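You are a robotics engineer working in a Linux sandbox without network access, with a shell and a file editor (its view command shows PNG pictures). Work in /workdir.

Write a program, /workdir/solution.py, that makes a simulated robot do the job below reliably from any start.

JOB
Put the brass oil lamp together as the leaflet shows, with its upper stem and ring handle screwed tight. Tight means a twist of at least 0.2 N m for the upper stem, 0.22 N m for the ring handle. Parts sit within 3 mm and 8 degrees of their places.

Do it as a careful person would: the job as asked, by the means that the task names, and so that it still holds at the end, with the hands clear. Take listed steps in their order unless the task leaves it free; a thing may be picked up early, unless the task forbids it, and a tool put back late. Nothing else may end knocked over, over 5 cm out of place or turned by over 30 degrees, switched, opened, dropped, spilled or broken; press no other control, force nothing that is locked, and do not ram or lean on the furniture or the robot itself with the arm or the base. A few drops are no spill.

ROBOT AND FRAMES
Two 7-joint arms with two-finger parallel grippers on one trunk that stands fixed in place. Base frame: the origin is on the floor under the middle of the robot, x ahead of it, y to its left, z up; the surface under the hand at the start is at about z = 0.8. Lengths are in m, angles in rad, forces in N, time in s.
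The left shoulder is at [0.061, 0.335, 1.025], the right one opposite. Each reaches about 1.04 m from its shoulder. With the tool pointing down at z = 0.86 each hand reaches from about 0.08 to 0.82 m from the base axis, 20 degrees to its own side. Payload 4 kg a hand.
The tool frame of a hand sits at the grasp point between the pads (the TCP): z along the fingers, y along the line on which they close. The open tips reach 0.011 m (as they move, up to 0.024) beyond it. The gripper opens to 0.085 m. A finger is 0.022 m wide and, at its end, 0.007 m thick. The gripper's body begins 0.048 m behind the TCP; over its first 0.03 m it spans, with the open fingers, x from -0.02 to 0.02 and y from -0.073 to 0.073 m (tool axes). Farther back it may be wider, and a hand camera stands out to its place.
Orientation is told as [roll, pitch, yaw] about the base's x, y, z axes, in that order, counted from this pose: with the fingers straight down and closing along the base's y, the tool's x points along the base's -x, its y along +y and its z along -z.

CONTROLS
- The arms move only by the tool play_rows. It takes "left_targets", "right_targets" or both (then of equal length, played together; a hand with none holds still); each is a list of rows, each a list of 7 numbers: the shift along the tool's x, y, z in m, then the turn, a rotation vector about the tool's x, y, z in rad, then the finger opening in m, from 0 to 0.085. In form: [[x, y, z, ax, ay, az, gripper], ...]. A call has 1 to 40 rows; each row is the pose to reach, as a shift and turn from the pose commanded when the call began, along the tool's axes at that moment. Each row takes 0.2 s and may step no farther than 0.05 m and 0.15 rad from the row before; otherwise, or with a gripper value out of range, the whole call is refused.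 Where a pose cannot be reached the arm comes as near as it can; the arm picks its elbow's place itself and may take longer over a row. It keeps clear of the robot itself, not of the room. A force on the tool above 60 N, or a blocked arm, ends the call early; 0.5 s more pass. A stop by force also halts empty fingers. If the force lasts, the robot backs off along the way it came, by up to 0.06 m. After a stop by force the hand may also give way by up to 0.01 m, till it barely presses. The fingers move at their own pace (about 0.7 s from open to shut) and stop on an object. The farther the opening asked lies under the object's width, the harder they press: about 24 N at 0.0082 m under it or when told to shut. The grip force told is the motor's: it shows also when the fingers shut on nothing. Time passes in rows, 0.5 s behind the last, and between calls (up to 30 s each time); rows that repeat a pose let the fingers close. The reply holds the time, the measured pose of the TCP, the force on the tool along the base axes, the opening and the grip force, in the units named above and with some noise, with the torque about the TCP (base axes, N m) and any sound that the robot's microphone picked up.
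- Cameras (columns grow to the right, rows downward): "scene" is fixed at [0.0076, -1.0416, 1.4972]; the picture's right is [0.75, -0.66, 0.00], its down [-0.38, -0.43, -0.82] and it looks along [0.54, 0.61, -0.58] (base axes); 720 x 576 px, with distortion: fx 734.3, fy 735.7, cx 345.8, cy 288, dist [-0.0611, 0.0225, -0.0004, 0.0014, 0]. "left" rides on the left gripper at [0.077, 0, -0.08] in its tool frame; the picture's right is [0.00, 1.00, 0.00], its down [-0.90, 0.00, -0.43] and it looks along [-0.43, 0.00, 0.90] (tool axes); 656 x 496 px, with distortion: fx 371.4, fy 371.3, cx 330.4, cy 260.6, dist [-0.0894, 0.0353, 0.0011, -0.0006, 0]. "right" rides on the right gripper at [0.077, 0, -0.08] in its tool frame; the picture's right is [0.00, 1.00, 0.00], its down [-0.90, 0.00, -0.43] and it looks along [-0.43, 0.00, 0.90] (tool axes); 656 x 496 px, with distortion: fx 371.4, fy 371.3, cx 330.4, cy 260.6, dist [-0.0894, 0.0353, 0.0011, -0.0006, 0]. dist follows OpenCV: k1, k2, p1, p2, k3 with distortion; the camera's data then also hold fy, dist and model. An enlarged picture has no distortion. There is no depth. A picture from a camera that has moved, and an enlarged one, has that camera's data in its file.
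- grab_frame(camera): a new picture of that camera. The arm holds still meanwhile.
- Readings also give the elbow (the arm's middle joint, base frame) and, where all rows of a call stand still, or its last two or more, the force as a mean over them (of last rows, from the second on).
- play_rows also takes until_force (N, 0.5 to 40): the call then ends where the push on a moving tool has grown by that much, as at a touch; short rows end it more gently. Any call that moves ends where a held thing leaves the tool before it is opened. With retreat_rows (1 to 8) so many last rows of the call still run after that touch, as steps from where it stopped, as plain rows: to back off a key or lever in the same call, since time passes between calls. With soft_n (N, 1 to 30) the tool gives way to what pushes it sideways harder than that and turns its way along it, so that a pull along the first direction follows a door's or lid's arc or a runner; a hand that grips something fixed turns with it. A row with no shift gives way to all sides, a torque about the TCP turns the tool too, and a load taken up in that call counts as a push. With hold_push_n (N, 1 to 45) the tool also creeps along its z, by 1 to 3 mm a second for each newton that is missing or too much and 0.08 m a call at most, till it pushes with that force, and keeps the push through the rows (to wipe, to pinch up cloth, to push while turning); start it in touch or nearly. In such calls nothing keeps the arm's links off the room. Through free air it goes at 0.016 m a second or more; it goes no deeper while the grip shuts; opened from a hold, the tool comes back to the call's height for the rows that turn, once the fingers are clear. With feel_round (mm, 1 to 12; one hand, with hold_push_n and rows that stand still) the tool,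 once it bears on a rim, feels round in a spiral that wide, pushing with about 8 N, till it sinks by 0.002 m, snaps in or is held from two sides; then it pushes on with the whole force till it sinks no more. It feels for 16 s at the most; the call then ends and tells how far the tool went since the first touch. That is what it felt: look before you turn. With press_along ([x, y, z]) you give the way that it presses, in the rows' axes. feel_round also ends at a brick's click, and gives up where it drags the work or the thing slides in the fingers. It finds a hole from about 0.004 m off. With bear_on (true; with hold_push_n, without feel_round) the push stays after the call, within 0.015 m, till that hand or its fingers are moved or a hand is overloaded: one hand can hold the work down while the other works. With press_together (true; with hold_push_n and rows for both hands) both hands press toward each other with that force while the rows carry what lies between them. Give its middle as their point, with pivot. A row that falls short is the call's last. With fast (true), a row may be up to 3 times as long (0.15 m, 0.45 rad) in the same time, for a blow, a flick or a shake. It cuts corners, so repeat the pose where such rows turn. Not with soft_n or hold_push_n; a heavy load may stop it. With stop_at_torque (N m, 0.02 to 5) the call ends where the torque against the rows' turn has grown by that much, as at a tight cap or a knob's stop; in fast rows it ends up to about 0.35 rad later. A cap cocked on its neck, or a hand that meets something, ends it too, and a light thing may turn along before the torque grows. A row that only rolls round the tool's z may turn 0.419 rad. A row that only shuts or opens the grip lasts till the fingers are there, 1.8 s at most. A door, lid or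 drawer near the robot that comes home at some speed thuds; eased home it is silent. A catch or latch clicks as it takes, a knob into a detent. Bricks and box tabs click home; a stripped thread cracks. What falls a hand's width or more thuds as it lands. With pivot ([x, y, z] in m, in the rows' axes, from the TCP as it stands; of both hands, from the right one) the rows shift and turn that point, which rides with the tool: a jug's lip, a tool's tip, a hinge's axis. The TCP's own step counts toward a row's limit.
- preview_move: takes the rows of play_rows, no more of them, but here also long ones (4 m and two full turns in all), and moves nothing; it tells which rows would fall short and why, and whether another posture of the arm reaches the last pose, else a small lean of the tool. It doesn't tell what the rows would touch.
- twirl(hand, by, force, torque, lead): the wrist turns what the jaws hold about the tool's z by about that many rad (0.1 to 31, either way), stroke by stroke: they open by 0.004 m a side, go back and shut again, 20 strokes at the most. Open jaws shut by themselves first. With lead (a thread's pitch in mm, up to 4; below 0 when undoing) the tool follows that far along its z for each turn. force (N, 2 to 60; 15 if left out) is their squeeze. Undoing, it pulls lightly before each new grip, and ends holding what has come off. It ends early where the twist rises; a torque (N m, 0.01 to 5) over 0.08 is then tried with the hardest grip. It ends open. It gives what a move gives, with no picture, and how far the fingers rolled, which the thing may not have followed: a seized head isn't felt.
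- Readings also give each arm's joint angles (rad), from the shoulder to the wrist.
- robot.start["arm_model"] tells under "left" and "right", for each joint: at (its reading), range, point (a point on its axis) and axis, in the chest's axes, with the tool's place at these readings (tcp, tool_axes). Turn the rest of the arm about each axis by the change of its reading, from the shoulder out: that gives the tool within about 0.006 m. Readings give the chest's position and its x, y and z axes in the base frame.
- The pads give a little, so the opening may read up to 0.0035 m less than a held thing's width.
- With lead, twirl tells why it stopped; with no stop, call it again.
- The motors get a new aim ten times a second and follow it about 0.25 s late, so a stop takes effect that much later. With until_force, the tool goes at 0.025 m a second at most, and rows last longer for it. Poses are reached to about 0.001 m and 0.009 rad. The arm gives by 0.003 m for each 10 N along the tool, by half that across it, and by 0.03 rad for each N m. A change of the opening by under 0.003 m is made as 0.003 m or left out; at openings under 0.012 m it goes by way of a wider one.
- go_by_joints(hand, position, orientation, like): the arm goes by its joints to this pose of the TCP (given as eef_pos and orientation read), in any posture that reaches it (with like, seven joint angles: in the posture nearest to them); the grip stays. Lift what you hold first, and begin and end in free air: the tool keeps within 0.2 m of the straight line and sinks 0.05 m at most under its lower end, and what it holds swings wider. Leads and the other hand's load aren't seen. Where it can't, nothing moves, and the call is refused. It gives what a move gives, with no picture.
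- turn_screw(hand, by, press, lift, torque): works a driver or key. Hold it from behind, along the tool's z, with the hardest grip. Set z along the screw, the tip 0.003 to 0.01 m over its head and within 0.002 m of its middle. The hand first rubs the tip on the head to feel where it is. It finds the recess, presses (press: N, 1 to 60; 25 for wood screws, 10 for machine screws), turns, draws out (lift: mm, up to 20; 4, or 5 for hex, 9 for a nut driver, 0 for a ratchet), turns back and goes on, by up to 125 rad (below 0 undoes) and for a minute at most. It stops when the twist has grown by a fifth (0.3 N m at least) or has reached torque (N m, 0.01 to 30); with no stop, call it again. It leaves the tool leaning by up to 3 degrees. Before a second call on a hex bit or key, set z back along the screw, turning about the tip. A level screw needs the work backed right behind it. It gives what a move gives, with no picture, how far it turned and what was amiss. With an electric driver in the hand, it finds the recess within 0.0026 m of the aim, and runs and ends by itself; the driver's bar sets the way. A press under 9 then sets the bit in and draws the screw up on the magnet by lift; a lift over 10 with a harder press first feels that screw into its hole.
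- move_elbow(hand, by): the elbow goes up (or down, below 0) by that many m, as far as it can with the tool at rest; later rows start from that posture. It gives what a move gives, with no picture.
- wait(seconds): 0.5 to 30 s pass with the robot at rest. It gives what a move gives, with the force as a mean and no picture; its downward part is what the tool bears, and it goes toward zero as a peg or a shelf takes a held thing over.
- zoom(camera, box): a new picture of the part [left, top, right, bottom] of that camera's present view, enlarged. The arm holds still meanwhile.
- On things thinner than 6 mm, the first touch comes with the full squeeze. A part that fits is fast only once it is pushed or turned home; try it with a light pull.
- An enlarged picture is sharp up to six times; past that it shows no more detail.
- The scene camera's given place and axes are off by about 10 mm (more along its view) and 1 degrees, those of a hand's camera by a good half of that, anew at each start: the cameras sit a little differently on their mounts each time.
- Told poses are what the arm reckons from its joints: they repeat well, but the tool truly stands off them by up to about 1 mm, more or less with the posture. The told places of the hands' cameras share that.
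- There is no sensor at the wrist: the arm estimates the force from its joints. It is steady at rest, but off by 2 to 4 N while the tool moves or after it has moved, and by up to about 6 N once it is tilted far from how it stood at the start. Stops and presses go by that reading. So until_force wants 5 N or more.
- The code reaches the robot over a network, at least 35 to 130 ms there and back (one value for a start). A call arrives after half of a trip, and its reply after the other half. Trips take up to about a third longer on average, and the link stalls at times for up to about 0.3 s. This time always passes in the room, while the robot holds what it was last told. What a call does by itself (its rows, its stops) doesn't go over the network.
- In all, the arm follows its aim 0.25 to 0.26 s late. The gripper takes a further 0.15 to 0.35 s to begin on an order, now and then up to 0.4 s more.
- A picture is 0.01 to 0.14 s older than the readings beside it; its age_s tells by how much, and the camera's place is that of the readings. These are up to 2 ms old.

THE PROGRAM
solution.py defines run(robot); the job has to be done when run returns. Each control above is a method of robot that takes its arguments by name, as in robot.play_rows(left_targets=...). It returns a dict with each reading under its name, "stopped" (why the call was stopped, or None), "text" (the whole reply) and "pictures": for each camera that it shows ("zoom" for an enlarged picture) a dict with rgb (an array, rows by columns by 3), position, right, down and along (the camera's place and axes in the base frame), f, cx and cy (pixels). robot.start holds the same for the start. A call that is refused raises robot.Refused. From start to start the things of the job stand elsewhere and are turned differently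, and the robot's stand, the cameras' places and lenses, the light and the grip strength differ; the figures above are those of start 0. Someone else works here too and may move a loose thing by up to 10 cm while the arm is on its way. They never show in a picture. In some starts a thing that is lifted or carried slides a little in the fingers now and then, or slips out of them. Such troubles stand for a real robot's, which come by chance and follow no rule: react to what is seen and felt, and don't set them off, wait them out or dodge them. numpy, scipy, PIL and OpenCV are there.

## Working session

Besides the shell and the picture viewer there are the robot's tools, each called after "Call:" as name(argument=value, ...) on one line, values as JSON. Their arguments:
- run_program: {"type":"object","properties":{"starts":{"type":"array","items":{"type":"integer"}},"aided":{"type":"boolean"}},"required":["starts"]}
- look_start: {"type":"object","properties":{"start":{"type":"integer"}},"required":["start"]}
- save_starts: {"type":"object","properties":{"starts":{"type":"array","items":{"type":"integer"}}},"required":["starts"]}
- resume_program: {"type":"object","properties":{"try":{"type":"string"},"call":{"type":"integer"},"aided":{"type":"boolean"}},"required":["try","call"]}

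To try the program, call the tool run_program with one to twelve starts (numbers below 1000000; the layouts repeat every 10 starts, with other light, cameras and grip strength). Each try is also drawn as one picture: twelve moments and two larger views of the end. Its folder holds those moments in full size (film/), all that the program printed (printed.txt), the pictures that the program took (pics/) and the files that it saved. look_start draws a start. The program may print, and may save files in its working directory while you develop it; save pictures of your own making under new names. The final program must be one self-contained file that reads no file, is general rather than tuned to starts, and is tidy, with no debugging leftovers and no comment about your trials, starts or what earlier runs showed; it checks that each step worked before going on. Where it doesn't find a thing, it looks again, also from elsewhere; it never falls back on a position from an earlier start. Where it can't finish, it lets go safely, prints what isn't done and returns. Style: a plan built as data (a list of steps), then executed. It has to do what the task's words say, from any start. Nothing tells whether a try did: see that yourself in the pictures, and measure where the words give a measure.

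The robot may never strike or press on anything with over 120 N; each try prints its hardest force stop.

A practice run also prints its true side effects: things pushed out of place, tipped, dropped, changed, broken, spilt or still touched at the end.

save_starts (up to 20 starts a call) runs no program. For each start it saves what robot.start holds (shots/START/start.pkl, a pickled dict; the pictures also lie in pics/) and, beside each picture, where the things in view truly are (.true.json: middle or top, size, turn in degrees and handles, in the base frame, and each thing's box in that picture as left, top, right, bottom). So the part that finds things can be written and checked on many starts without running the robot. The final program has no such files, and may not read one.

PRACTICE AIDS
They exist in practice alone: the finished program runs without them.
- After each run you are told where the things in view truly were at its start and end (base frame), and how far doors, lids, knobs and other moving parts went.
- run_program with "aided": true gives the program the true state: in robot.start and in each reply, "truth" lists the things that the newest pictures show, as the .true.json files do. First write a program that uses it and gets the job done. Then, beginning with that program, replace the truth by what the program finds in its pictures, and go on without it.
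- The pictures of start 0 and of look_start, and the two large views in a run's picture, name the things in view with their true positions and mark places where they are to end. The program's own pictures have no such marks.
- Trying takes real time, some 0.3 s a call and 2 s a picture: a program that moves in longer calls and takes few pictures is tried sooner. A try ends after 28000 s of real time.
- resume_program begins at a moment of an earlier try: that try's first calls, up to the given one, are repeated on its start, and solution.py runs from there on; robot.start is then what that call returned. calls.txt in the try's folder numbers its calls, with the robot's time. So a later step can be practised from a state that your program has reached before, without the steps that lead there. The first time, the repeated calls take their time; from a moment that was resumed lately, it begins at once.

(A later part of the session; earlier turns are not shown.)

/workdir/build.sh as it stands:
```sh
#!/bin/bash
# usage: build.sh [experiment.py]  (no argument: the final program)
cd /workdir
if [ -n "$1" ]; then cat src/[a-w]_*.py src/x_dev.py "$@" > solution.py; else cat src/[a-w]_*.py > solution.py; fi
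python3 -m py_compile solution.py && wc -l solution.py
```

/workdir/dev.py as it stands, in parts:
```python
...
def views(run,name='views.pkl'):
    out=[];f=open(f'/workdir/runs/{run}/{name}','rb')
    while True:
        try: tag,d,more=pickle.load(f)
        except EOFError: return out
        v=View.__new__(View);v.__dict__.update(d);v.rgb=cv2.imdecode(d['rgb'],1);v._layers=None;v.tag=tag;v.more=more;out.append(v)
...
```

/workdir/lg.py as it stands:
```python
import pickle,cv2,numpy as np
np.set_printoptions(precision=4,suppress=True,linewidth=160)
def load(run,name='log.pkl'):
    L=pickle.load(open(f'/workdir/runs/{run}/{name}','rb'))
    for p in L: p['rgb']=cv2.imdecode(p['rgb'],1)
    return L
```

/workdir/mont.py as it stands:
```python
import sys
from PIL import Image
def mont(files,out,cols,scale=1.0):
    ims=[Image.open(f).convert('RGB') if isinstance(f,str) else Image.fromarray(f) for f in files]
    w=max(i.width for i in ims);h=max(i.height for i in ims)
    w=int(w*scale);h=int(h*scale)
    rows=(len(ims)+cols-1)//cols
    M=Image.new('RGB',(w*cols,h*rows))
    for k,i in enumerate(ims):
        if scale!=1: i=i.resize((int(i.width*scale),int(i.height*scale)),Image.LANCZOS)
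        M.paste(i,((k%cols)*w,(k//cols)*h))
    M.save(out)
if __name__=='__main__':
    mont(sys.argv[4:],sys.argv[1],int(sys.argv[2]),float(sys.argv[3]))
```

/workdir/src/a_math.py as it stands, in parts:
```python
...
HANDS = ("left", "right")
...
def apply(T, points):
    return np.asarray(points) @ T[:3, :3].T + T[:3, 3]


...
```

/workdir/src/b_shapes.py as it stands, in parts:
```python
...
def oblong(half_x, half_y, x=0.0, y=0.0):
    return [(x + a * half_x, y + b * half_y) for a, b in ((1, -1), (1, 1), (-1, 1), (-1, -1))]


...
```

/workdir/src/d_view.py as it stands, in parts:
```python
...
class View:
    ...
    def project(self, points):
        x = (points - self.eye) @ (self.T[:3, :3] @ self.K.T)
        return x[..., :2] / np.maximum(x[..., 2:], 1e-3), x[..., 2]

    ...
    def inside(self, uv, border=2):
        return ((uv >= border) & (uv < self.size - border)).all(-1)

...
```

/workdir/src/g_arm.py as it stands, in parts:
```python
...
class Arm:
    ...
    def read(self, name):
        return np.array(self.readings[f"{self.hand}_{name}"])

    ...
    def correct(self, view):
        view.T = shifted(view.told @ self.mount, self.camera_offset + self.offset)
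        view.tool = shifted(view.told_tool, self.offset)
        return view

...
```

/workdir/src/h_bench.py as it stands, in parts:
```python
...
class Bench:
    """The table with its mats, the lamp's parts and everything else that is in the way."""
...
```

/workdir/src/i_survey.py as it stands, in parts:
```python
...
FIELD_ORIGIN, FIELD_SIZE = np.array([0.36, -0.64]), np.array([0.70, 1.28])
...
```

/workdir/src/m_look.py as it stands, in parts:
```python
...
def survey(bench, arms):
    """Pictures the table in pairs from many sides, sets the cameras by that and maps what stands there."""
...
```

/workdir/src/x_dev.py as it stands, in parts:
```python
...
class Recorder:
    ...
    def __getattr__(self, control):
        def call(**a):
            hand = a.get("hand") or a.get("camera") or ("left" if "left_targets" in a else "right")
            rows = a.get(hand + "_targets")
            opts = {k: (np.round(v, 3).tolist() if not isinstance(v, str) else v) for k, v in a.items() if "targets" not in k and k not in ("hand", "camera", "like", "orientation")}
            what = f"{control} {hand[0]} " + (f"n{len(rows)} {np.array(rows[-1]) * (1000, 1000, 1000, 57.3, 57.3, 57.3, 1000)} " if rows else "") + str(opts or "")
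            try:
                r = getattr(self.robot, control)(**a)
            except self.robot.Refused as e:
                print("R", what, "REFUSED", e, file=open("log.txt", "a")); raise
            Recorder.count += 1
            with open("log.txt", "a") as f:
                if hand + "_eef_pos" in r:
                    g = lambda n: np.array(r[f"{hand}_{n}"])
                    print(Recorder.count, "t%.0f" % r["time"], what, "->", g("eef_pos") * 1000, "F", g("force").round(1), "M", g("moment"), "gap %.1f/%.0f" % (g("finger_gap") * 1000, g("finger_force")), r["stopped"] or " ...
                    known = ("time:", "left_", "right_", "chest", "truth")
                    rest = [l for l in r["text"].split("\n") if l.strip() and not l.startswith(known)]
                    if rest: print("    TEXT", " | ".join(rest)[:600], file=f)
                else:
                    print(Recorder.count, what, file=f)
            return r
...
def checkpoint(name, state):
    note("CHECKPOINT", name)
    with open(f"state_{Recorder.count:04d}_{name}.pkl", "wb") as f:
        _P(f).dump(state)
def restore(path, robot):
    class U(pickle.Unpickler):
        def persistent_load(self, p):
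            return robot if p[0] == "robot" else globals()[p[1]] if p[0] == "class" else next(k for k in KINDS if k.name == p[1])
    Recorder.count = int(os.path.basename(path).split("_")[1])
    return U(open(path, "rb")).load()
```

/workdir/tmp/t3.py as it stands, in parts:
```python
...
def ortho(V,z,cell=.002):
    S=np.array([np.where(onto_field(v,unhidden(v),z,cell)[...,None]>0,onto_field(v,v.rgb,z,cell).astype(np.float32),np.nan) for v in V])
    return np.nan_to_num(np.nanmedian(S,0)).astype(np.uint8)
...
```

Call:
run_program(starts=[4,5])

```text
start 4: the program crashed; ended at 212 s after 116 calls; force stops 0; side effects: velon right is still touched; velon stem is still touched; picture: runs/010_start4/film.png
truly, at the start (base frame, m): lamp foot middle [0.699, -0.064, 0.886], turned -92.0 degrees; baluster middle [0.544, 0.227, 0.833], turned -55.0 degrees; drip pan middle [0.725, 0.24, 0.822], turned -90.0 degrees; brass bead middle [0.554, 0.136, 0.823], turned -3.0 degrees; oil font middle [0.71, 0.11, 0.834], turned -45.0 degrees; wick holder middle [0.57, 0.27, 0.822], turned -90.0 degrees; wick holder middle [0.564, 0.31, 0.818], turned -158.0 degrees; wick holder middle [0.62, 0.27, 0.822], turned -90.0 degrees; wick holder middle [0.62, 0.22, 0.822], turned -90.0 degrees; font lid middle [0.585, -0.205, 0.824], turned -90.0 degrees; shade bar middle [0.659, -0.288, 0.822], turned -178.0 degrees; fluted collar middle [0.578, -0.378, 0.82], turned -52.0 degrees; lamp shade middle [0.75, -0.22, 0.85], turned 0.0 degrees; lamp shade middle [0.75, -0.295, 0.85], turned 0.0 degrees; upper stem middle [0.785, -0.186, 0.826], turned -169.0 degrees; ring handle middle [0.639, -0.388, 0.822], turned -136.0 degrees
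truly, at the end (base frame, m): lamp foot middle [0.603, -0.029, 0.886], turned -77.0 degrees; baluster middle [0.544, 0.227, 0.833], turned -55.0 degrees; drip pan middle [0.725, 0.24, 0.822], turned -90.0 degrees; brass bead middle [0.554, 0.136, 0.823], turned -3.0 degrees; oil font middle [0.71, 0.11, 0.834], turned -45.0 degrees; wick holder middle [0.57, 0.27, 0.822], turned -90.0 degrees; wick holder middle [0.564, 0.31, 0.818], turned -158.0 degrees; wick holder middle [0.62, 0.27, 0.822], turned -90.0 degrees; wick holder middle [0.62, 0.22, 0.822], turned -90.0 degrees; font lid middle [0.585, -0.205, 0.824], turned -90.0 degrees; shade bar middle [0.659, -0.288, 0.822], turned -178.0 degrees; fluted collar middle [0.578, -0.378, 0.82], turned -52.0 degrees; lamp shade middle [0.75, -0.22, 0.85], turned 0.0 degrees; lamp shade middle [0.75, -0.295, 0.85], turned 0.0 degrees; upper stem middle [0.804, -0.209, 0.813], turned -35.0 degrees; ring handle middle [0.639, -0.388, 0.822], turned -136.0 degrees
Traceback (most recent call last):
  File "solution.py", line 1912, in run
    mount(bench, arms, kind, host, seat, depth)
    ~~~~~^^^^^^^^^^^^^^^^^^^^^^^^^^^^^^^^^^^^^^
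  File "solution.py", line 1802, in mount
    transfer = fetch(bench, arms, thing, Goal(host.T @ pose(p=seat) @ yaws, depth + 12 * MM))
  File "solution.py", line 1765, in fetch
    pick(bench, transfer, thing, views)
    ~~~~^^^^^^^^^^^^^^^^^^^^^^^^^^^^^^^
  File "solution.py", line 1624, in pick
    raise Trouble(f"the fingers missed the {thing.kind.name}")
<run_path>.Trouble: the fingers missed the baluster

start 5: the program crashed; ended at 212 s after 116 calls; force stops 0; side effects: velon baluster is still touched; picture: runs/010_start5/film.png
truly, at the start (base frame, m): lamp foot middle [0.645, 0.08, 0.886], turned -89.0 degrees; baluster middle [0.497, 0.307, 0.833], turned -112.0 degrees; drip pan middle [0.675, 0.39, 0.822], turned -90.0 degrees; brass bead middle [0.493, 0.247, 0.823], turned 118.0 degrees; oil font middle [0.66, 0.26, 0.834], turned -45.0 degrees; wick holder middle [0.52, 0.42, 0.822], turned -90.0 degrees; wick holder middle [0.52, 0.37, 0.822], turned -90.0 degrees; wick holder middle [0.503, 0.46, 0.818], turned -167.0 degrees; wick holder middle [0.57, 0.37, 0.822], turned -90.0 degrees; font lid middle [0.652, -0.049, 0.824], turned -100.0 degrees; shade bar middle [0.6, -0.169, 0.822], turned 81.0 degrees; fluted collar middle [0.562, -0.04, 0.82], turned -2.0 degrees; lamp shade middle [0.7, -0.07, 0.85], turned 0.0 degrees; lamp shade middle [0.7, -0.145, 0.85], turned 0.0 degrees; upper stem middle [0.501, -0.211, 0.826], turned -66.0 degrees; ring handle middle [0.545, -0.21, 0.842], turned -90.0 degrees
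truly, at the end (base frame, m): lamp foot middle [0.606, 0.105, 0.886], turned -93.0 degrees; baluster middle [0.497, 0.307, 0.833], turned -111.0 degrees; drip pan middle [0.675, 0.39, 0.822], turned -90.0 degrees; brass bead middle [0.493, 0.247, 0.823], turned 118.0 degrees; oil font middle [0.66, 0.26, 0.834], turned -45.0 degrees; wick holder middle [0.52, 0.42, 0.822], turned -90.0 degrees; wick holder middle [0.52, 0.37, 0.822], turned -90.0 degrees; wick holder middle [0.503, 0.46, 0.818], turned -167.0 degrees; wick holder middle [0.57, 0.37, 0.822], turned -90.0 degrees; font lid middle [0.652, -0.049, 0.824], turned -100.0 degrees; shade bar middle [0.6, -0.169, 0.822], turned 81.0 degrees; fluted collar middle [0.562, -0.04, 0.82], turned -2.0 degrees; lamp shade middle [0.7, -0.07, 0.85], turned 0.0 degrees; lamp shade middle [0.7, -0.145, 0.85], turned 0.0 degrees; upper stem middle [0.501, -0.211, 0.826], turned -66.0 degrees; ring handle middle [0.545, -0.21, 0.842], turned -90.0 degrees
Traceback (most recent call last):
  File "solution.py", line 1912, in run
    mount(bench, arms, kind, host, seat, depth)
    ~~~~~^^^^^^^^^^^^^^^^^^^^^^^^^^^^^^^^^^^^^^
  File "solution.py", line 1802, in mount
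    transfer = fetch(bench, arms, thing, Goal(host.T @ pose(p=seat) @ yaws, depth + 12 * MM))
  File "solution.py", line 1765, in fetch
    pick(bench, transfer, thing, views)
    ~~~~^^^^^^^^^^^^^^^^^^^^^^^^^^^^^^^
  File "solution.py", line 1624, in pick
    raise Trouble(f"the fingers missed the {thing.kind.name}")
<run_path>.Trouble: the fingers missed the baluster
```

```bash
cd /workdir && grep -v "grab_frame" runs/010_start4/log.txt | sed -n '1,4p;40,200p' | cut -c1-260; tail -8 runs/010_start5/log.txt | cut -c1-260
```

```text
1 t1 play_rows l n3 [  0.    -0.08 -84.1    0.     0.     0.    85.  ]  -> [ 431.4  159.  1159.8] F [-1.1 -0.9 -2.7] M [ 0.11 -0.09  0.05] gap 85.1/0 
    TEXT left joints allow a turn about the tool's z of: [1.047, -5.76]
2 t2 play_rows r n3 [   0.     0.  -103.5    0.     0.     0.    85. ]  -> [ 468.1 -276.4 1160.4] F [-0.2  1.3 -1.3] M [-0.35  0.2   0.14] gap 85.1/0 
    TEXT right joints allow a turn about the tool's z of: [6.109, -0.698]
    TEXT right joints allow a turn about the tool's z of: [3.491, -2.618]
43 t62 play_rows r n1 [  0. -40.   0.   0.   0.   0.  85.]  -> [ 521.1 -380.3 1129.8] F [-0.7 -1.6 -0.6] M [ 0.05 -0.17  0.25] gap 85.1/0 
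    TEXT right joints allow a turn about the tool's z of: [3.316, -2.793]
45 t65 go_by_joints r {'position': [0.69, -0.4, 1.13]} -> [ 690.3 -400.3 1129.6] F [-1.4  0.3 -1.8] M [-0.15 -0.28  0.11] gap 85.1/0 
47 t66 play_rows r n1 [  0. -40.   0.   0.   0.   0.  85.]  -> [ 672.6 -363.7 1129.8] F [-1.8 -1.5 -1.1] M [ 0.21 -0.3   0.07] gap 85.1/0 
    TEXT right joints allow a turn about the tool's z of: [3.84, -3.142]
49 t69 go_by_joints r {'position': [0.7, -0.22, 1.13]} -> [ 700.3 -219.9 1130.1] F [ 0.5 -1.4 -1.6] M [0.27 0.03 0.35] gap 85.1/0 
51 t70 play_rows r n1 [  0. -40.   0.   0.   0.   0.  85.]  -> [ 700.1 -179.2 1129.9] F [ 0.3 -0.8 -0.5] M [0.19 0.04 0.21] gap 85.1/0 
    TEXT right joints allow a turn about the tool's z of: [2.793, -3.84]
53 t72 play_rows r n6 [ -77.43 -150.37  -43.95   11.76   -2.86  -21.7    85.  ]  -> [ 610.7  -29.5 1129.7] F [ 0.2 -1.  -0.9] M [ 0.11 -0.03  0.07] gap 85.1/0 
    TEXT right joints allow a turn about the tool's z of: [2.967, -3.665]
55 t73 play_rows r n2 [  0. -40.   0.   0.   0.   0.  85.]  -> [ 594.     6.6 1129.4] F [ 0.  -2.  -2.2] M [ 0.4  -0.18  0.25] gap 85.1/0 
    TEXT right joints allow a turn about the tool's z of: [2.967, -3.84]
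57 t78 go_by_joints r {'position': [0.5, -0.02, 1.13]} -> [ 500.2  -20.4 1130.1] F [ 1.1 -0.3 -0.4] M [ 0.07  0.05 -0.08] gap 85.1/0 
59 t78 play_rows r n1 [  0. -40.  -0.   0.   0.   0.  85.]  -> [ 528.     8.  1130.2] F [-0.4 -1.8  1.7] M [ 0.28 -0.06  0.1 ] gap 85.1/0 
    TEXT right joints allow a turn about the tool's z of: [1.571, -4.887]
61 t81 play_rows r n8 [132.94 131.8   92.7  -14.88 -19.27  31.99  85.  ]  -> [ 549.1 -200.1 1130.5] F [ 0.9 -0.4  0.7] M [0.23 0.16 0.24] gap 85.1/0 
    TEXT right joints allow a turn about the tool's z of: [1.396, -5.236]
63 t82 play_rows r n1 [  0. -40.  -0.   0.   0.   0.  85.]  -> [ 588.7 -192.8 1130.4] F [-0.1  0.2 -1.6] M [-0.22  0.04  0.17] gap 85.1/0 
    TEXT right joints allow a turn about the tool's z of: [1.396, -5.061]
65 t84 play_rows r n7 [ 43.95  42.33 -25.81  22.66  20.09 -24.45  85.  ]  -> [ 552.5 -235.6 1166.5] F [ 1.3  0.4 -1. ] M [-0.09  0.23  0.08] gap 85.1/0 
    TEXT right joints allow a turn about the tool's z of: [1.571, -4.712]
66 t88 play_rows r n9 [-92.06  57.48 -38.03  28.84  11.49 -39.59  85.  ]  -> [ 451.8 -198.2 1130.7] F [-1.2 -1.5 -1.1] M [ 0.05 -0.07 -0.09] gap 85.1/0 
    TEXT right joints allow a turn about the tool's z of: [3.665, -4.538]
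68 t89 play_rows r n1 [  0. -40.  -0.   0.   0.   0.  85.]  -> [ 451.  -159.1 1130.3] F [ 0.4 -3.  -0.7] M [ 0.17 -0.02  0.16] gap 85.1/0 
    TEXT right joints allow a turn about the tool's z of: [1.571, -4.712]
70 t94 go_by_joints r {'position': [0.512, -0.252, 1.1]} -> [ 512.3 -252.  1099.9] F [-0.2  0.1  0.5] M [0.02 0.23 0.19] gap 85.1/0 
71 t99 go_by_joints r {'position': [0.56, -0.3, 1.13]} -> [ 560.2 -300.7 1130. ] F [-2.   0.8 -1.5] M [-0.12 -0.18 -0.06] gap 85.1/0 
73 t100 play_rows r n1 [  0. -40.   0.   0.   0.   0.  85.]  -> [ 522.5 -287.  1130.4] F [-0.4 -0.8 -1.1] M [ 0.36 -0.08 -0.03] gap 85.1/0 
    TEXT right joints allow a turn about the tool's z of: [4.538, -2.793]
# 74 cpu32 ((lamp foot [698.76 -64.75 885.64] 0.08) (drip pan [726.11 239.11 822.29] 1.10) (oil font [710.18 109.37 834.49] 0.13) (shade bar [ 659.15 -289.86  809.54] 0.04) (font lid [ 585.18 -205.49  809.86] 179.90) (lamp shade [ 754.21 -298.    837.22] 0.02)
# 74 cpu32 CHECKPOINT survey
# 74 cpu32 spot [603.24 -30.   800.32] [698.65 -64.69 799.64] (0.01 0.50)
75 t134 go_by_joints l {'position': [0.624, 0.58, 1.116]} -> [ 624.7  579.7 1116.2] F [ 2.7  3.  -6. ] M [ 0.11 -0.43 -0.02] gap 85.1/0 
76 t138 go_by_joints l {'position': [0.506, 0.204, 1.089]} -> [ 506.8  204.8 1089. ] F [ 3.3 -1.4 -3.6] M [-0.32 -0.12 -0.18] gap 85.1/0 
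77 t141 go_by_joints r {'position': [0.661, -0.156, 0.951]} -> [ 661.  -157.4  951.1] F [-3.4 -0.4 -0.1] M [-0.04 -0.06 -0.39] gap 85.1/0 
78 zoom r {'box': [40, 47, 595, 467]}
79 t143 play_rows r n5 [ 97.05 -39.85  35.78  19.69  -7.79 -21.85  85.  ]  -> [ 652.6  -74.6 1024. ] F [-1.8 -1.5 -1.7] M [ 0.36 -0.04 -0.19] gap 85.1/0 
    TEXT right joints allow a turn about the tool's z of: [5.236, -2.094]
80 t145 play_rows r n5 [ 80.35 -23.89 -27.56  14.02 -22.95 -12.67  85.  ]  -> [ 613.4  -54.5 1100.9] F [-1.3  0.  -2.5] M [ 0.17 -0.05 -0.04] gap 85.1/0 
    TEXT right joints allow a turn about the tool's z of: [4.887, -1.571]
81 t148 play_rows r n10 [-43.11  35.32 115.03   8.18 -51.84 -21.33  85.  ]  -> [652.1 -15.9 985.2] F [ 0.4 -1.1 -0.5] M [0.23 0.02 0.2 ] gap 85.1/0 
    TEXT right joints allow a turn about the tool's z of: [5.061, -1.571]
82 zoom r {'box': [41, 52, 593, 470]}
# 82 cpu34 identify lamp foot ((0.79 0) (0.29 179) (0.83 0) (0.32 180))
# 82 cpu35 plan lamp foot right 0.33 w8 | tilt 30 az 46 camz 0.50 open 26 c 0.11 | tilt 30 az 60 camz 0.50 open 26 c 0.14
83 t151 play_rows r n1 [ 0.   0.   0.   0.   0.   0.  25.8]  -> [652.1 -16.1 985.1] F [ 0.7 -1.1 -0.7] M [0.22 0.05 0.19] gap 26.2/0 
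    TEXT right joints allow a turn about the tool's z of: [5.061, -1.571]
84 t156 go_by_joints r {'position': [0.681, -0.085, 1.1]} -> [ 680.5  -85.1 1099.6] F [-1.5 -1.1 -1.7] M [ 0.4  -0.29  0.17] gap 26.2/0 
85 t158 play_rows r n4 [-56.73   1.17  99.35  -0.06  -0.09   0.21  25.8 ]  -> [681.2 -85.1 985.5] F [-1.9 -0.2 -2.3] M [ 0.12 -0.47 -0.26] gap 26.2/0 
    TEXT right joints allow a turn about the tool's z of: [4.189, -3.142]
86 t160 play_rows r n1 [-0.67 -0.56  0.26  0.19  0.02 -0.24 25.8 ]  -> [680.4 -84.6 985.7] F [-1.2  0.  -2.6] M [ 0.17 -0.3  -0.06] gap 26.2/0 
    TEXT right joints allow a turn about the tool's z of: [4.189, -3.142]
87 zoom r {'box': [25, 51, 614, 496]}
# 87 cpu35 pick lamp foot right [0.95 0.79 0.77] [-0.6  -0.41 -0.48] [ 0.09 -0.03 -0.35]
88 t160 play_rows r n1 [-1.59  0.12  0.55 -0.2  -0.    0.54 25.8 ]  -> [680.3 -86.3 984.4] F [-0.9  0.7 -1.9] M [ 0.21 -0.11 -0.08] gap 26.2/0 
    TEXT right joints allow a turn about the tool's z of: [4.189, -3.142]
89 t163 play_rows r n10 [ 0.17 -1.08 45.07  0.12 -0.    0.09 25.8 ] {'until_force': 12} -> [694.5 -69.5 944.7] F [-0.5 -0.6 -0.1] M [-0.03 -0.02  0.01] gap 26.2/0 
    TEXT right joints allow a turn about the tool's z of: [4.189, -3.316]
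90 t164 play_rows r n1 [ 0.95  0.48 -0.3  -0.43  0.28 -0.06 25.8 ]  -> [695.7 -68.8 946.3] F [-1.7  0.  -1.5] M [ 0.03 -0.14  0.02] gap 26.2/0 
    TEXT right joints allow a turn about the tool's z of: [4.189, -3.316]
91 t164 play_rows r n1 [-1.01  0.12  0.43  0.26  0.11 -0.26 25.8 ]  -> [695.  -69.7 945.2] F [-2.6  0.8 -1.5] M [ 0.01 -0.42  0.01] gap 26.2/0 
    TEXT right joints allow a turn about the tool's z of: [4.189, -3.316]
92 t165 play_rows r n1 [ 0.52 -0.01  0.05 -0.11 -0.41  0.09 25.8 ]  -> [695.3 -69.9 945.2] F [-3.  -0.1 -1.6] M [ 0.02 -0.49 -0.04] gap 26.2/0 
    TEXT right joints allow a turn about the tool's z of: [4.189, -3.316]
93 t167 play_rows r n1 [0. 0. 0. 0. 0. 0. 0.]  -> [694.7 -68.8 944.7] F [-4.7  0.5 -1.3] M [ 0.1  -0.29 -0.04] gap 8.0/43 
    TEXT right joints allow a turn about the tool's z of: [4.189, -3.316]
# 93 cpu35 gripped 8.00 7.80 [-0.62  0.56 -0.72]
94 t169 play_rows r n5 [ 17.39  -0.12 -30.37   0.     0.     0.     0.  ]  -> [695.8 -69.1 980.4] F [ -1.5  -1.1 -14.5] M [ 0.19 -0.12  0.07] gap 8.0/42 
    TEXT right joints allow a turn about the tool's z of: [4.014, -3.142]
95 t171 play_rows r n4 [-36.63 -92.58 -20.51   6.87   0.46 -12.52   0.  ]  -> [600.4 -34.2 980.2] F [ -1.3  -0.6 -12.7] M [ 0.04 -0.03 -0.05] gap 8.0/42 
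    TEXT right joints allow a turn about the tool's z of: [4.363, -3.142]
96 t172 play_rows r n1 [-0.53  0.14 -1.17  0.39 -0.02 -0.28  0.  ]  -> [599.8 -35.1 980.8] F [ -1.1   0.5 -13.2] M [-0.04 -0.21 -0.13] gap 8.0/43 
    TEXT right joints allow a turn about the tool's z of: [4.363, -3.142]
97 t173 play_rows r n4 [-15.03   0.2   25.79  -0.04  -0.31   0.07   0.  ]  -> [600.3 -35.3 951.4] F [ -1.   -0.9 -13.9] M [0.14 0.03 0.14] gap 8.0/43 
    TEXT right joints allow a turn about the tool's z of: [4.363, -3.142]
98 t176 play_rows r n10 [-4.75 -0.31  8.17 -0.13  0.09  0.02  0.  ] {'until_force': 6} -> [599.8 -34.6 944.8] F [ -0.1   0.3 -10.2] M [ 0.33 -0.04  0.01] gap 8.0/43 stopped in row 10 (right hand): the force on the tool changed by as much as was asked; the comm
    TEXT right joints allow a turn about the tool's z of: [4.538, -3.142] | stopped in row 10 (right hand): the force on the tool changed by as much as was asked; the commanded pose now lies on the row's line, as far along as the tool got
# 98 cpu35 set down True [-0.19  0.57 -1.15]
99 t178 play_rows r n1 [ 0.   0.   0.   0.   0.   0.  25.8]  -> [599.7 -35.3 943.6] F [-1.5 -0.5 -1. ] M [ 0.14 -0.18  0.09] gap 25.6/0 
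    TEXT right joints allow a turn about the tool's z of: [4.538, -3.142]
100 t180 play_rows r n4 [  0.02  -0.03 -45.     0.     0.     0.    25.8 ]  -> [588.5 -55.  983.1] F [-0.4 -0.3 -2.6] M [0.26 0.   0.04] gap 25.6/0 
    TEXT right joints allow a turn about the tool's z of: [4.363, -3.142]
# 100 cpu35 CHECKPOINT foot
101 t181 play_rows r n4 [  59.18    0.19 -101.95    0.07   -0.13    0.03   25.8 ]  -> [ 588.   -54.3 1101.2] F [-0.8 -0.4 -1.5] M [ 0.21  0.05 -0.05] gap 25.6/0 
    TEXT right joints allow a turn about the tool's z of: [4.014, -3.142]
102 t186 go_by_joints r {'position': [0.728, -0.138, 0.918]} -> [ 727.8 -137.7  917.6] F [-0.2 -2.   1.4] M [0.14 0.04 0.3 ] gap 25.6/0 
103 zoom r {'box': [244, 205, 394, 318]}
104 t190 go_by_joints r {'position': [0.765, -0.187, 0.933]} -> [ 764.8 -186.8  932.9] F [-1.8 -0.7 -1.8] M [ 0.25 -0.35 -0.15] gap 25.6/0 
105 zoom r {'box': [245, 203, 394, 316]}
# 105 cpu36 identify baluster ((0.20 3) (0.20 179) (0.23 0) (0.22 180))
# 105 cpu43 plan baluster right 1.93 w30 | tilt 40 az -45 camz -0.64 open 41 c 0.89 | tilt 40 az 105 camz -0.64 open 48 c 0.17
106 t199 play_rows r n1 [ 0.   0.   0.   0.   0.   0.  40.8]  -> [ 764.8 -186.6  933.2] F [-1.7 -0.8 -1.8] M [ 0.26 -0.33 -0.14] gap 40.3/0 
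    TEXT right joints allow a turn about the tool's z of: [4.189, -2.793]
107 t202 play_rows r n9 [ -9.51 -28.43   9.94  -5.61 -23.89 -48.4   40.8 ]  -> [ 742.1 -170.2  919.9] F [ 1.9  0.1 -0.1] M [0.04 0.18 0.04] gap 40.3/0 
    TEXT right joints allow a turn about the tool's z of: [4.712, -2.094]
108 t204 go_by_joints r {'position': [0.762, -0.136, 0.87]} -> [ 761.3 -135.9  869.9] F [ 0.  -1.9 -1.3] M [ 0.19 -0.26  0.31] gap 40.3/0 
109 t205 play_rows r n1 [-0.3   0.3  -0.23 -0.09 -0.12 -0.01 40.8 ]  -> [ 761.4 -135.8  869.9] F [ 0.2 -1.8 -1. ] M [ 0.23 -0.22  0.32] gap 40.3/0 
    TEXT right joints allow a turn about the tool's z of: [5.236, -1.745]
110 zoom r {'box': [215, 193, 417, 346]}
# 110 cpu43 pick baluster right [0.12 0.18 0.2 ] [-0.35 -0.1  -0.01] [-0.1   0.16 -0.03]
111 t206 play_rows r n1 [-0.21  0.02 -0.34  0.03 -0.02 -0.15 40.8 ]  -> [ 761.4 -135.7  870. ] F [ 0.1 -1.8 -1.1] M [ 0.22 -0.24  0.33] gap 40.3/0 
    TEXT right joints allow a turn about the tool's z of: [5.236, -1.745]
112 t208 play_rows r n9 [-0.21 -0.07 44.78  0.03 -0.02 -0.15 40.8 ] {'until_force': 12} -> [ 781.7 -155.   838.2] F [0.4 0.3 4.3] M [0.14 0.27 0.22] gap 40.6/0 
    TEXT right joints allow a turn about the tool's z of: [5.236, -1.571]
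113 t209 play_rows r n1 [ 0.86 -0.8   2.42  0.14  0.27  0.11 40.8 ]  -> [ 782.5 -155.6  838.2] F [0.  0.6 5.3] M [0.02 0.14 0.18] gap 40.3/0 
    TEXT right joints allow a turn about the tool's z of: [5.236, -1.745]
114 t210 play_rows r n1 [ 1.6  -0.93  1.79  0.16 -0.13  0.07 40.8 ]  -> [ 782.5 -155.5  838.1] F [-1.3  1.1  7.9] M [-0.03  0.22  0.13] gap 40.6/1 
    TEXT right joints allow a turn about the tool's z of: [5.236, -1.745]
115 t210 play_rows r n1 [ 1.49 -1.    1.76  0.16 -0.13  0.07 40.8 ]  -> [ 781.5 -156.7  837.5] F [-0.5  0.5  9.7] M [-0.02  0.3   0.08] gap 40.6/1 
    TEXT right joints allow a turn about the tool's z of: [5.236, -1.745]
116 t212 play_rows r n1 [0. 0. 0. 0. 0. 0. 0.]  -> [ 782.1 -158.   839.1] F [-1.5 -1.2 10.9] M [ 0.1   0.04 -0.08] gap 0.0/33 
    TEXT right joints allow a turn about the tool's z of: [5.236, -1.745]
# 116 cpu43 gripped 0.00 29.80 [ 0.32 -1.79  3.3 ]
    TEXT left joints allow a turn about the tool's z of: [4.887, -2.793]
114 t210 play_rows l n1 [-0.23  0.26  0.49  0.01  0.36 -0.02 47.8 ]  -> [499.7 310.4 846.7] F [ 0.9  0.9 -1.4] M [-0.39  0.11  0.15] gap 47.6/0 
    TEXT left joints allow a turn about the tool's z of: [4.887, -2.793]
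115 t211 play_rows l n1 [-0.14 -0.22 -0.77  0.11 -0.09 -0.11 47.8 ]  -> [499.7 310.5 847.7] F [ 1.6  1.5 -1.3] M [-0.36  0.2   0.08] gap 47.6/0 
    TEXT left joints allow a turn about the tool's z of: [4.887, -2.793]
116 t212 play_rows l n1 [0. 0. 0. 0. 0. 0. 0.]  -> [499.8 310.5 847.7] F [ 1.6  1.4 -0.8] M [-0.33  0.17  0.1 ] gap 32.8/33 
    TEXT left joints allow a turn about the tool's z of: [4.887, -2.793]
# 116 cpu35 gripped 32.80 29.80 [ 0.11 -0.34  0.32]
```

View /workdir/runs/010_start4/film.png

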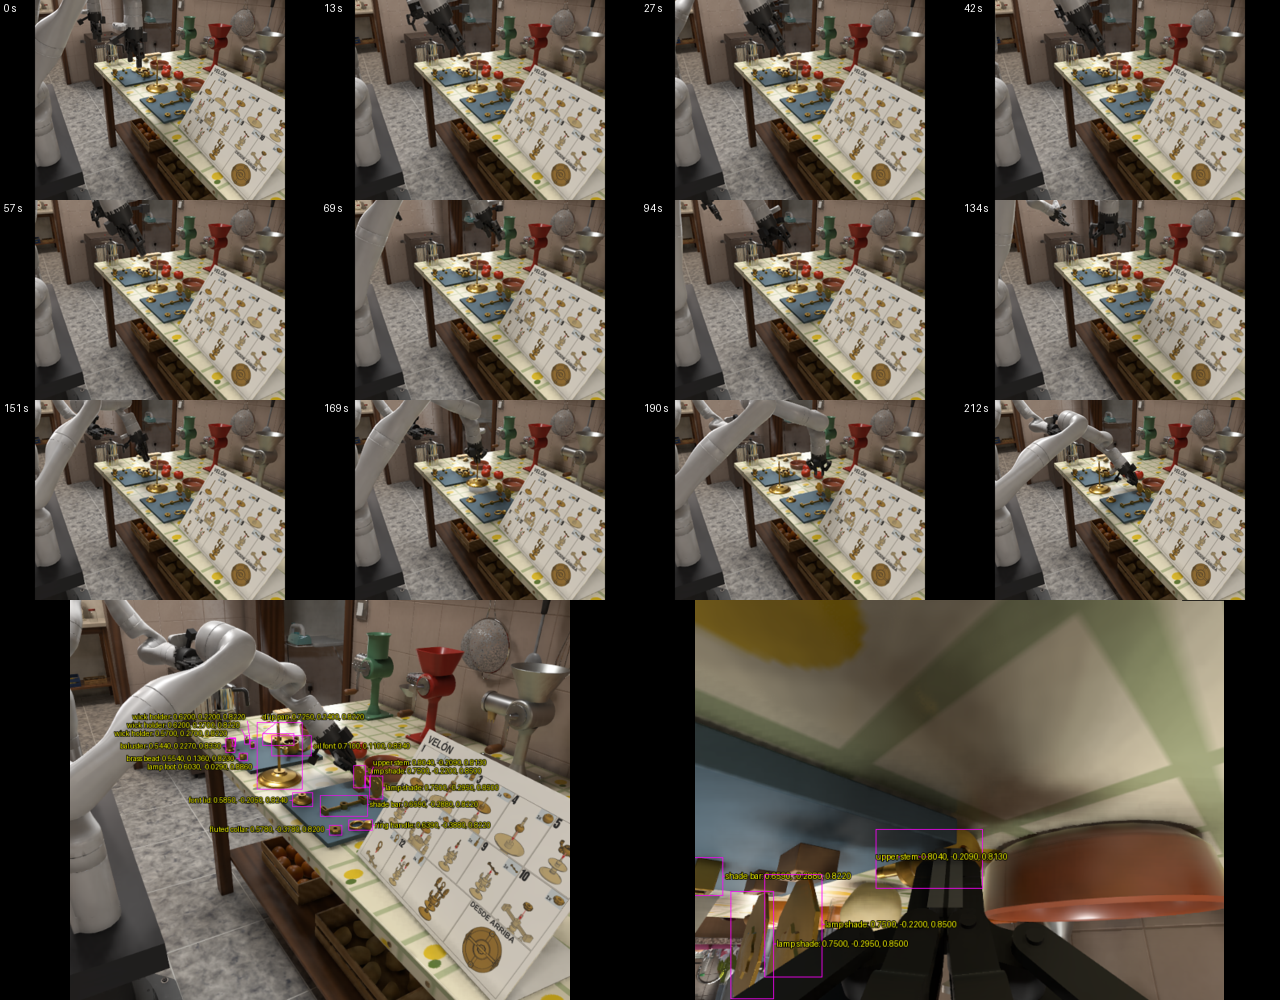

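```bash
cd /workdir && cat >> dev.py <<'E'
def state(run,name):
    f=sorted(glob.glob(f'/workdir/runs/{run}/state_*_{name}.pkl'))[0]
    return restore(f,None)
def survey_views(run):
    b,arms=state(run,'survey')[:2]
    return b,arms,[arms[v.hand].correct(v) for v in views(run) if v.tag=='survey']
E
cat > tmp/t9.py <<'E'
from tmp.t3 import *
import warnings;warnings.simplefilter('ignore')
ims=[]
for run in sys.argv[1:]:
    b,arms,V=survey_views(run);z=b.table
    print([(m.high*1000,T[:3,3]*1000) for m,T in b.mats])
    o=ortho(V[::2],z+.014)
    for m,T in b.mats:
        c=(apply(T,np.c_[np.array(oblong(*m.high[:2])),np.zeros(4)])[:,:2]-FIELD_ORIGIN)/.002
        cv2.polylines(o,[c[:,::-1].round().astype(np.int32)],True,(255,0,0),1)
    ims.append(np.ascontiguousarray(o[::-1,::-1]))
    for v in V[::2]:
        P=np.array([[.56,.17,.814],[.66,-.2,.814]]);uv=v.project(P)[0]
        print(v.hand,[ (v.rgb[int(p[1]),int(p[0])].tolist() if v.inside(p) else None) for p in uv])
mont(ims,'tmp/a.png',2,1)
E
python3 -m tmp.t9 010_start4 010_start5 | head -18
```

```text
[(array([125.5, 120.5,  14. ]), array([665.    , 170.    , 800.3206]))]
left [[90, 111, 124], None]
left [[98, 123, 139], None]
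left [[78, 98, 109], None]
left [[103, 122, 135], [77, 99, 113]]
left [[93, 113, 127], [74, 95, 109]]
left [[72, 88, 98], None]
left [[97, 123, 137], [82, 104, 119]]
left [[96, 118, 131], None]
right [None, [118, 140, 148]]
right [None, [115, 133, 139]]
right [None, [116, 135, 141]]
right [[131, 155, 162], [67, 81, 83]]
right [[31, 29, 25], [98, 123, 132]]
right [None, [113, 136, 143]]
right [[121, 146, 157], [107, 130, 139]]
right [None, [106, 126, 132]]
[(array([120.5, 121.5,  14. ]), array([ 615.    , -136.    ,  800.4444])), (array([125.5, 120.5,  14. ]), array([615.    , 318.    , 800.4444]))]
```

View /workdir/tmp/a.png

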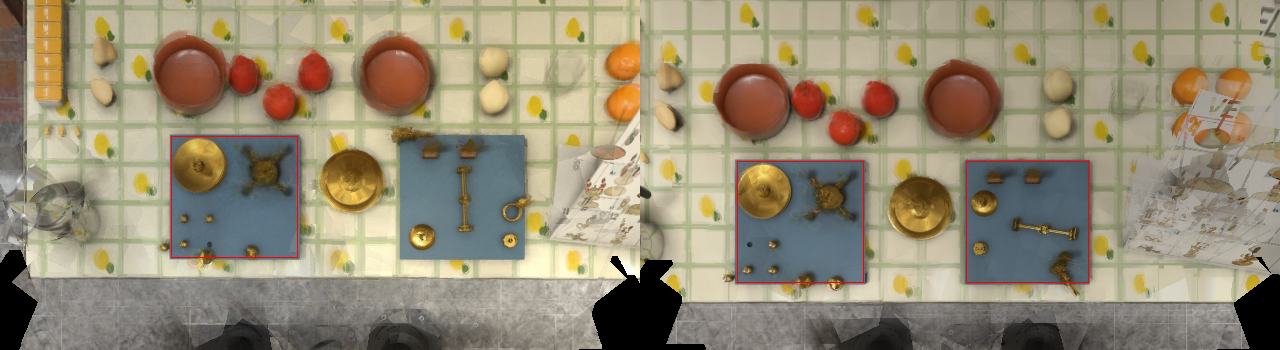

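```bash
cd /workdir && python3 - <<'E'
s=open('src/x_dev.py').read()
s=s.replace('known = ("time:", "left_", "right_", "chest", "truth")','known = ("time:", "left_", "right_", "chest", "truth", "left joints allow", "right joints allow", "stopped in row")')
s=s.replace('r["stopped"] or ""','(r["stopped"] or "").replace("the force on the tool changed by as much as was asked", "TOUCH").replace("; the commanded pose now lies on the row\'s line, as far along as the tool got", "")')
open('src/x_dev.py','w').write(s)
E
cat > tmp/e4.py <<'E'
def run(robot):
    robot = Recorder(robot)
    readings = dict(robot.start)
    arms = {h: Arm(robot, h, readings) for h in HANDS}
    readings.pop("pictures")
    arms["left"].other, arms["right"].other = arms["right"], arms["left"]
    bench = Bench()
    survey(bench, arms)
    checkpoint("survey", (bench, arms))
E
./build.sh tmp/e4.py
```

```text
1906 solution.py
```

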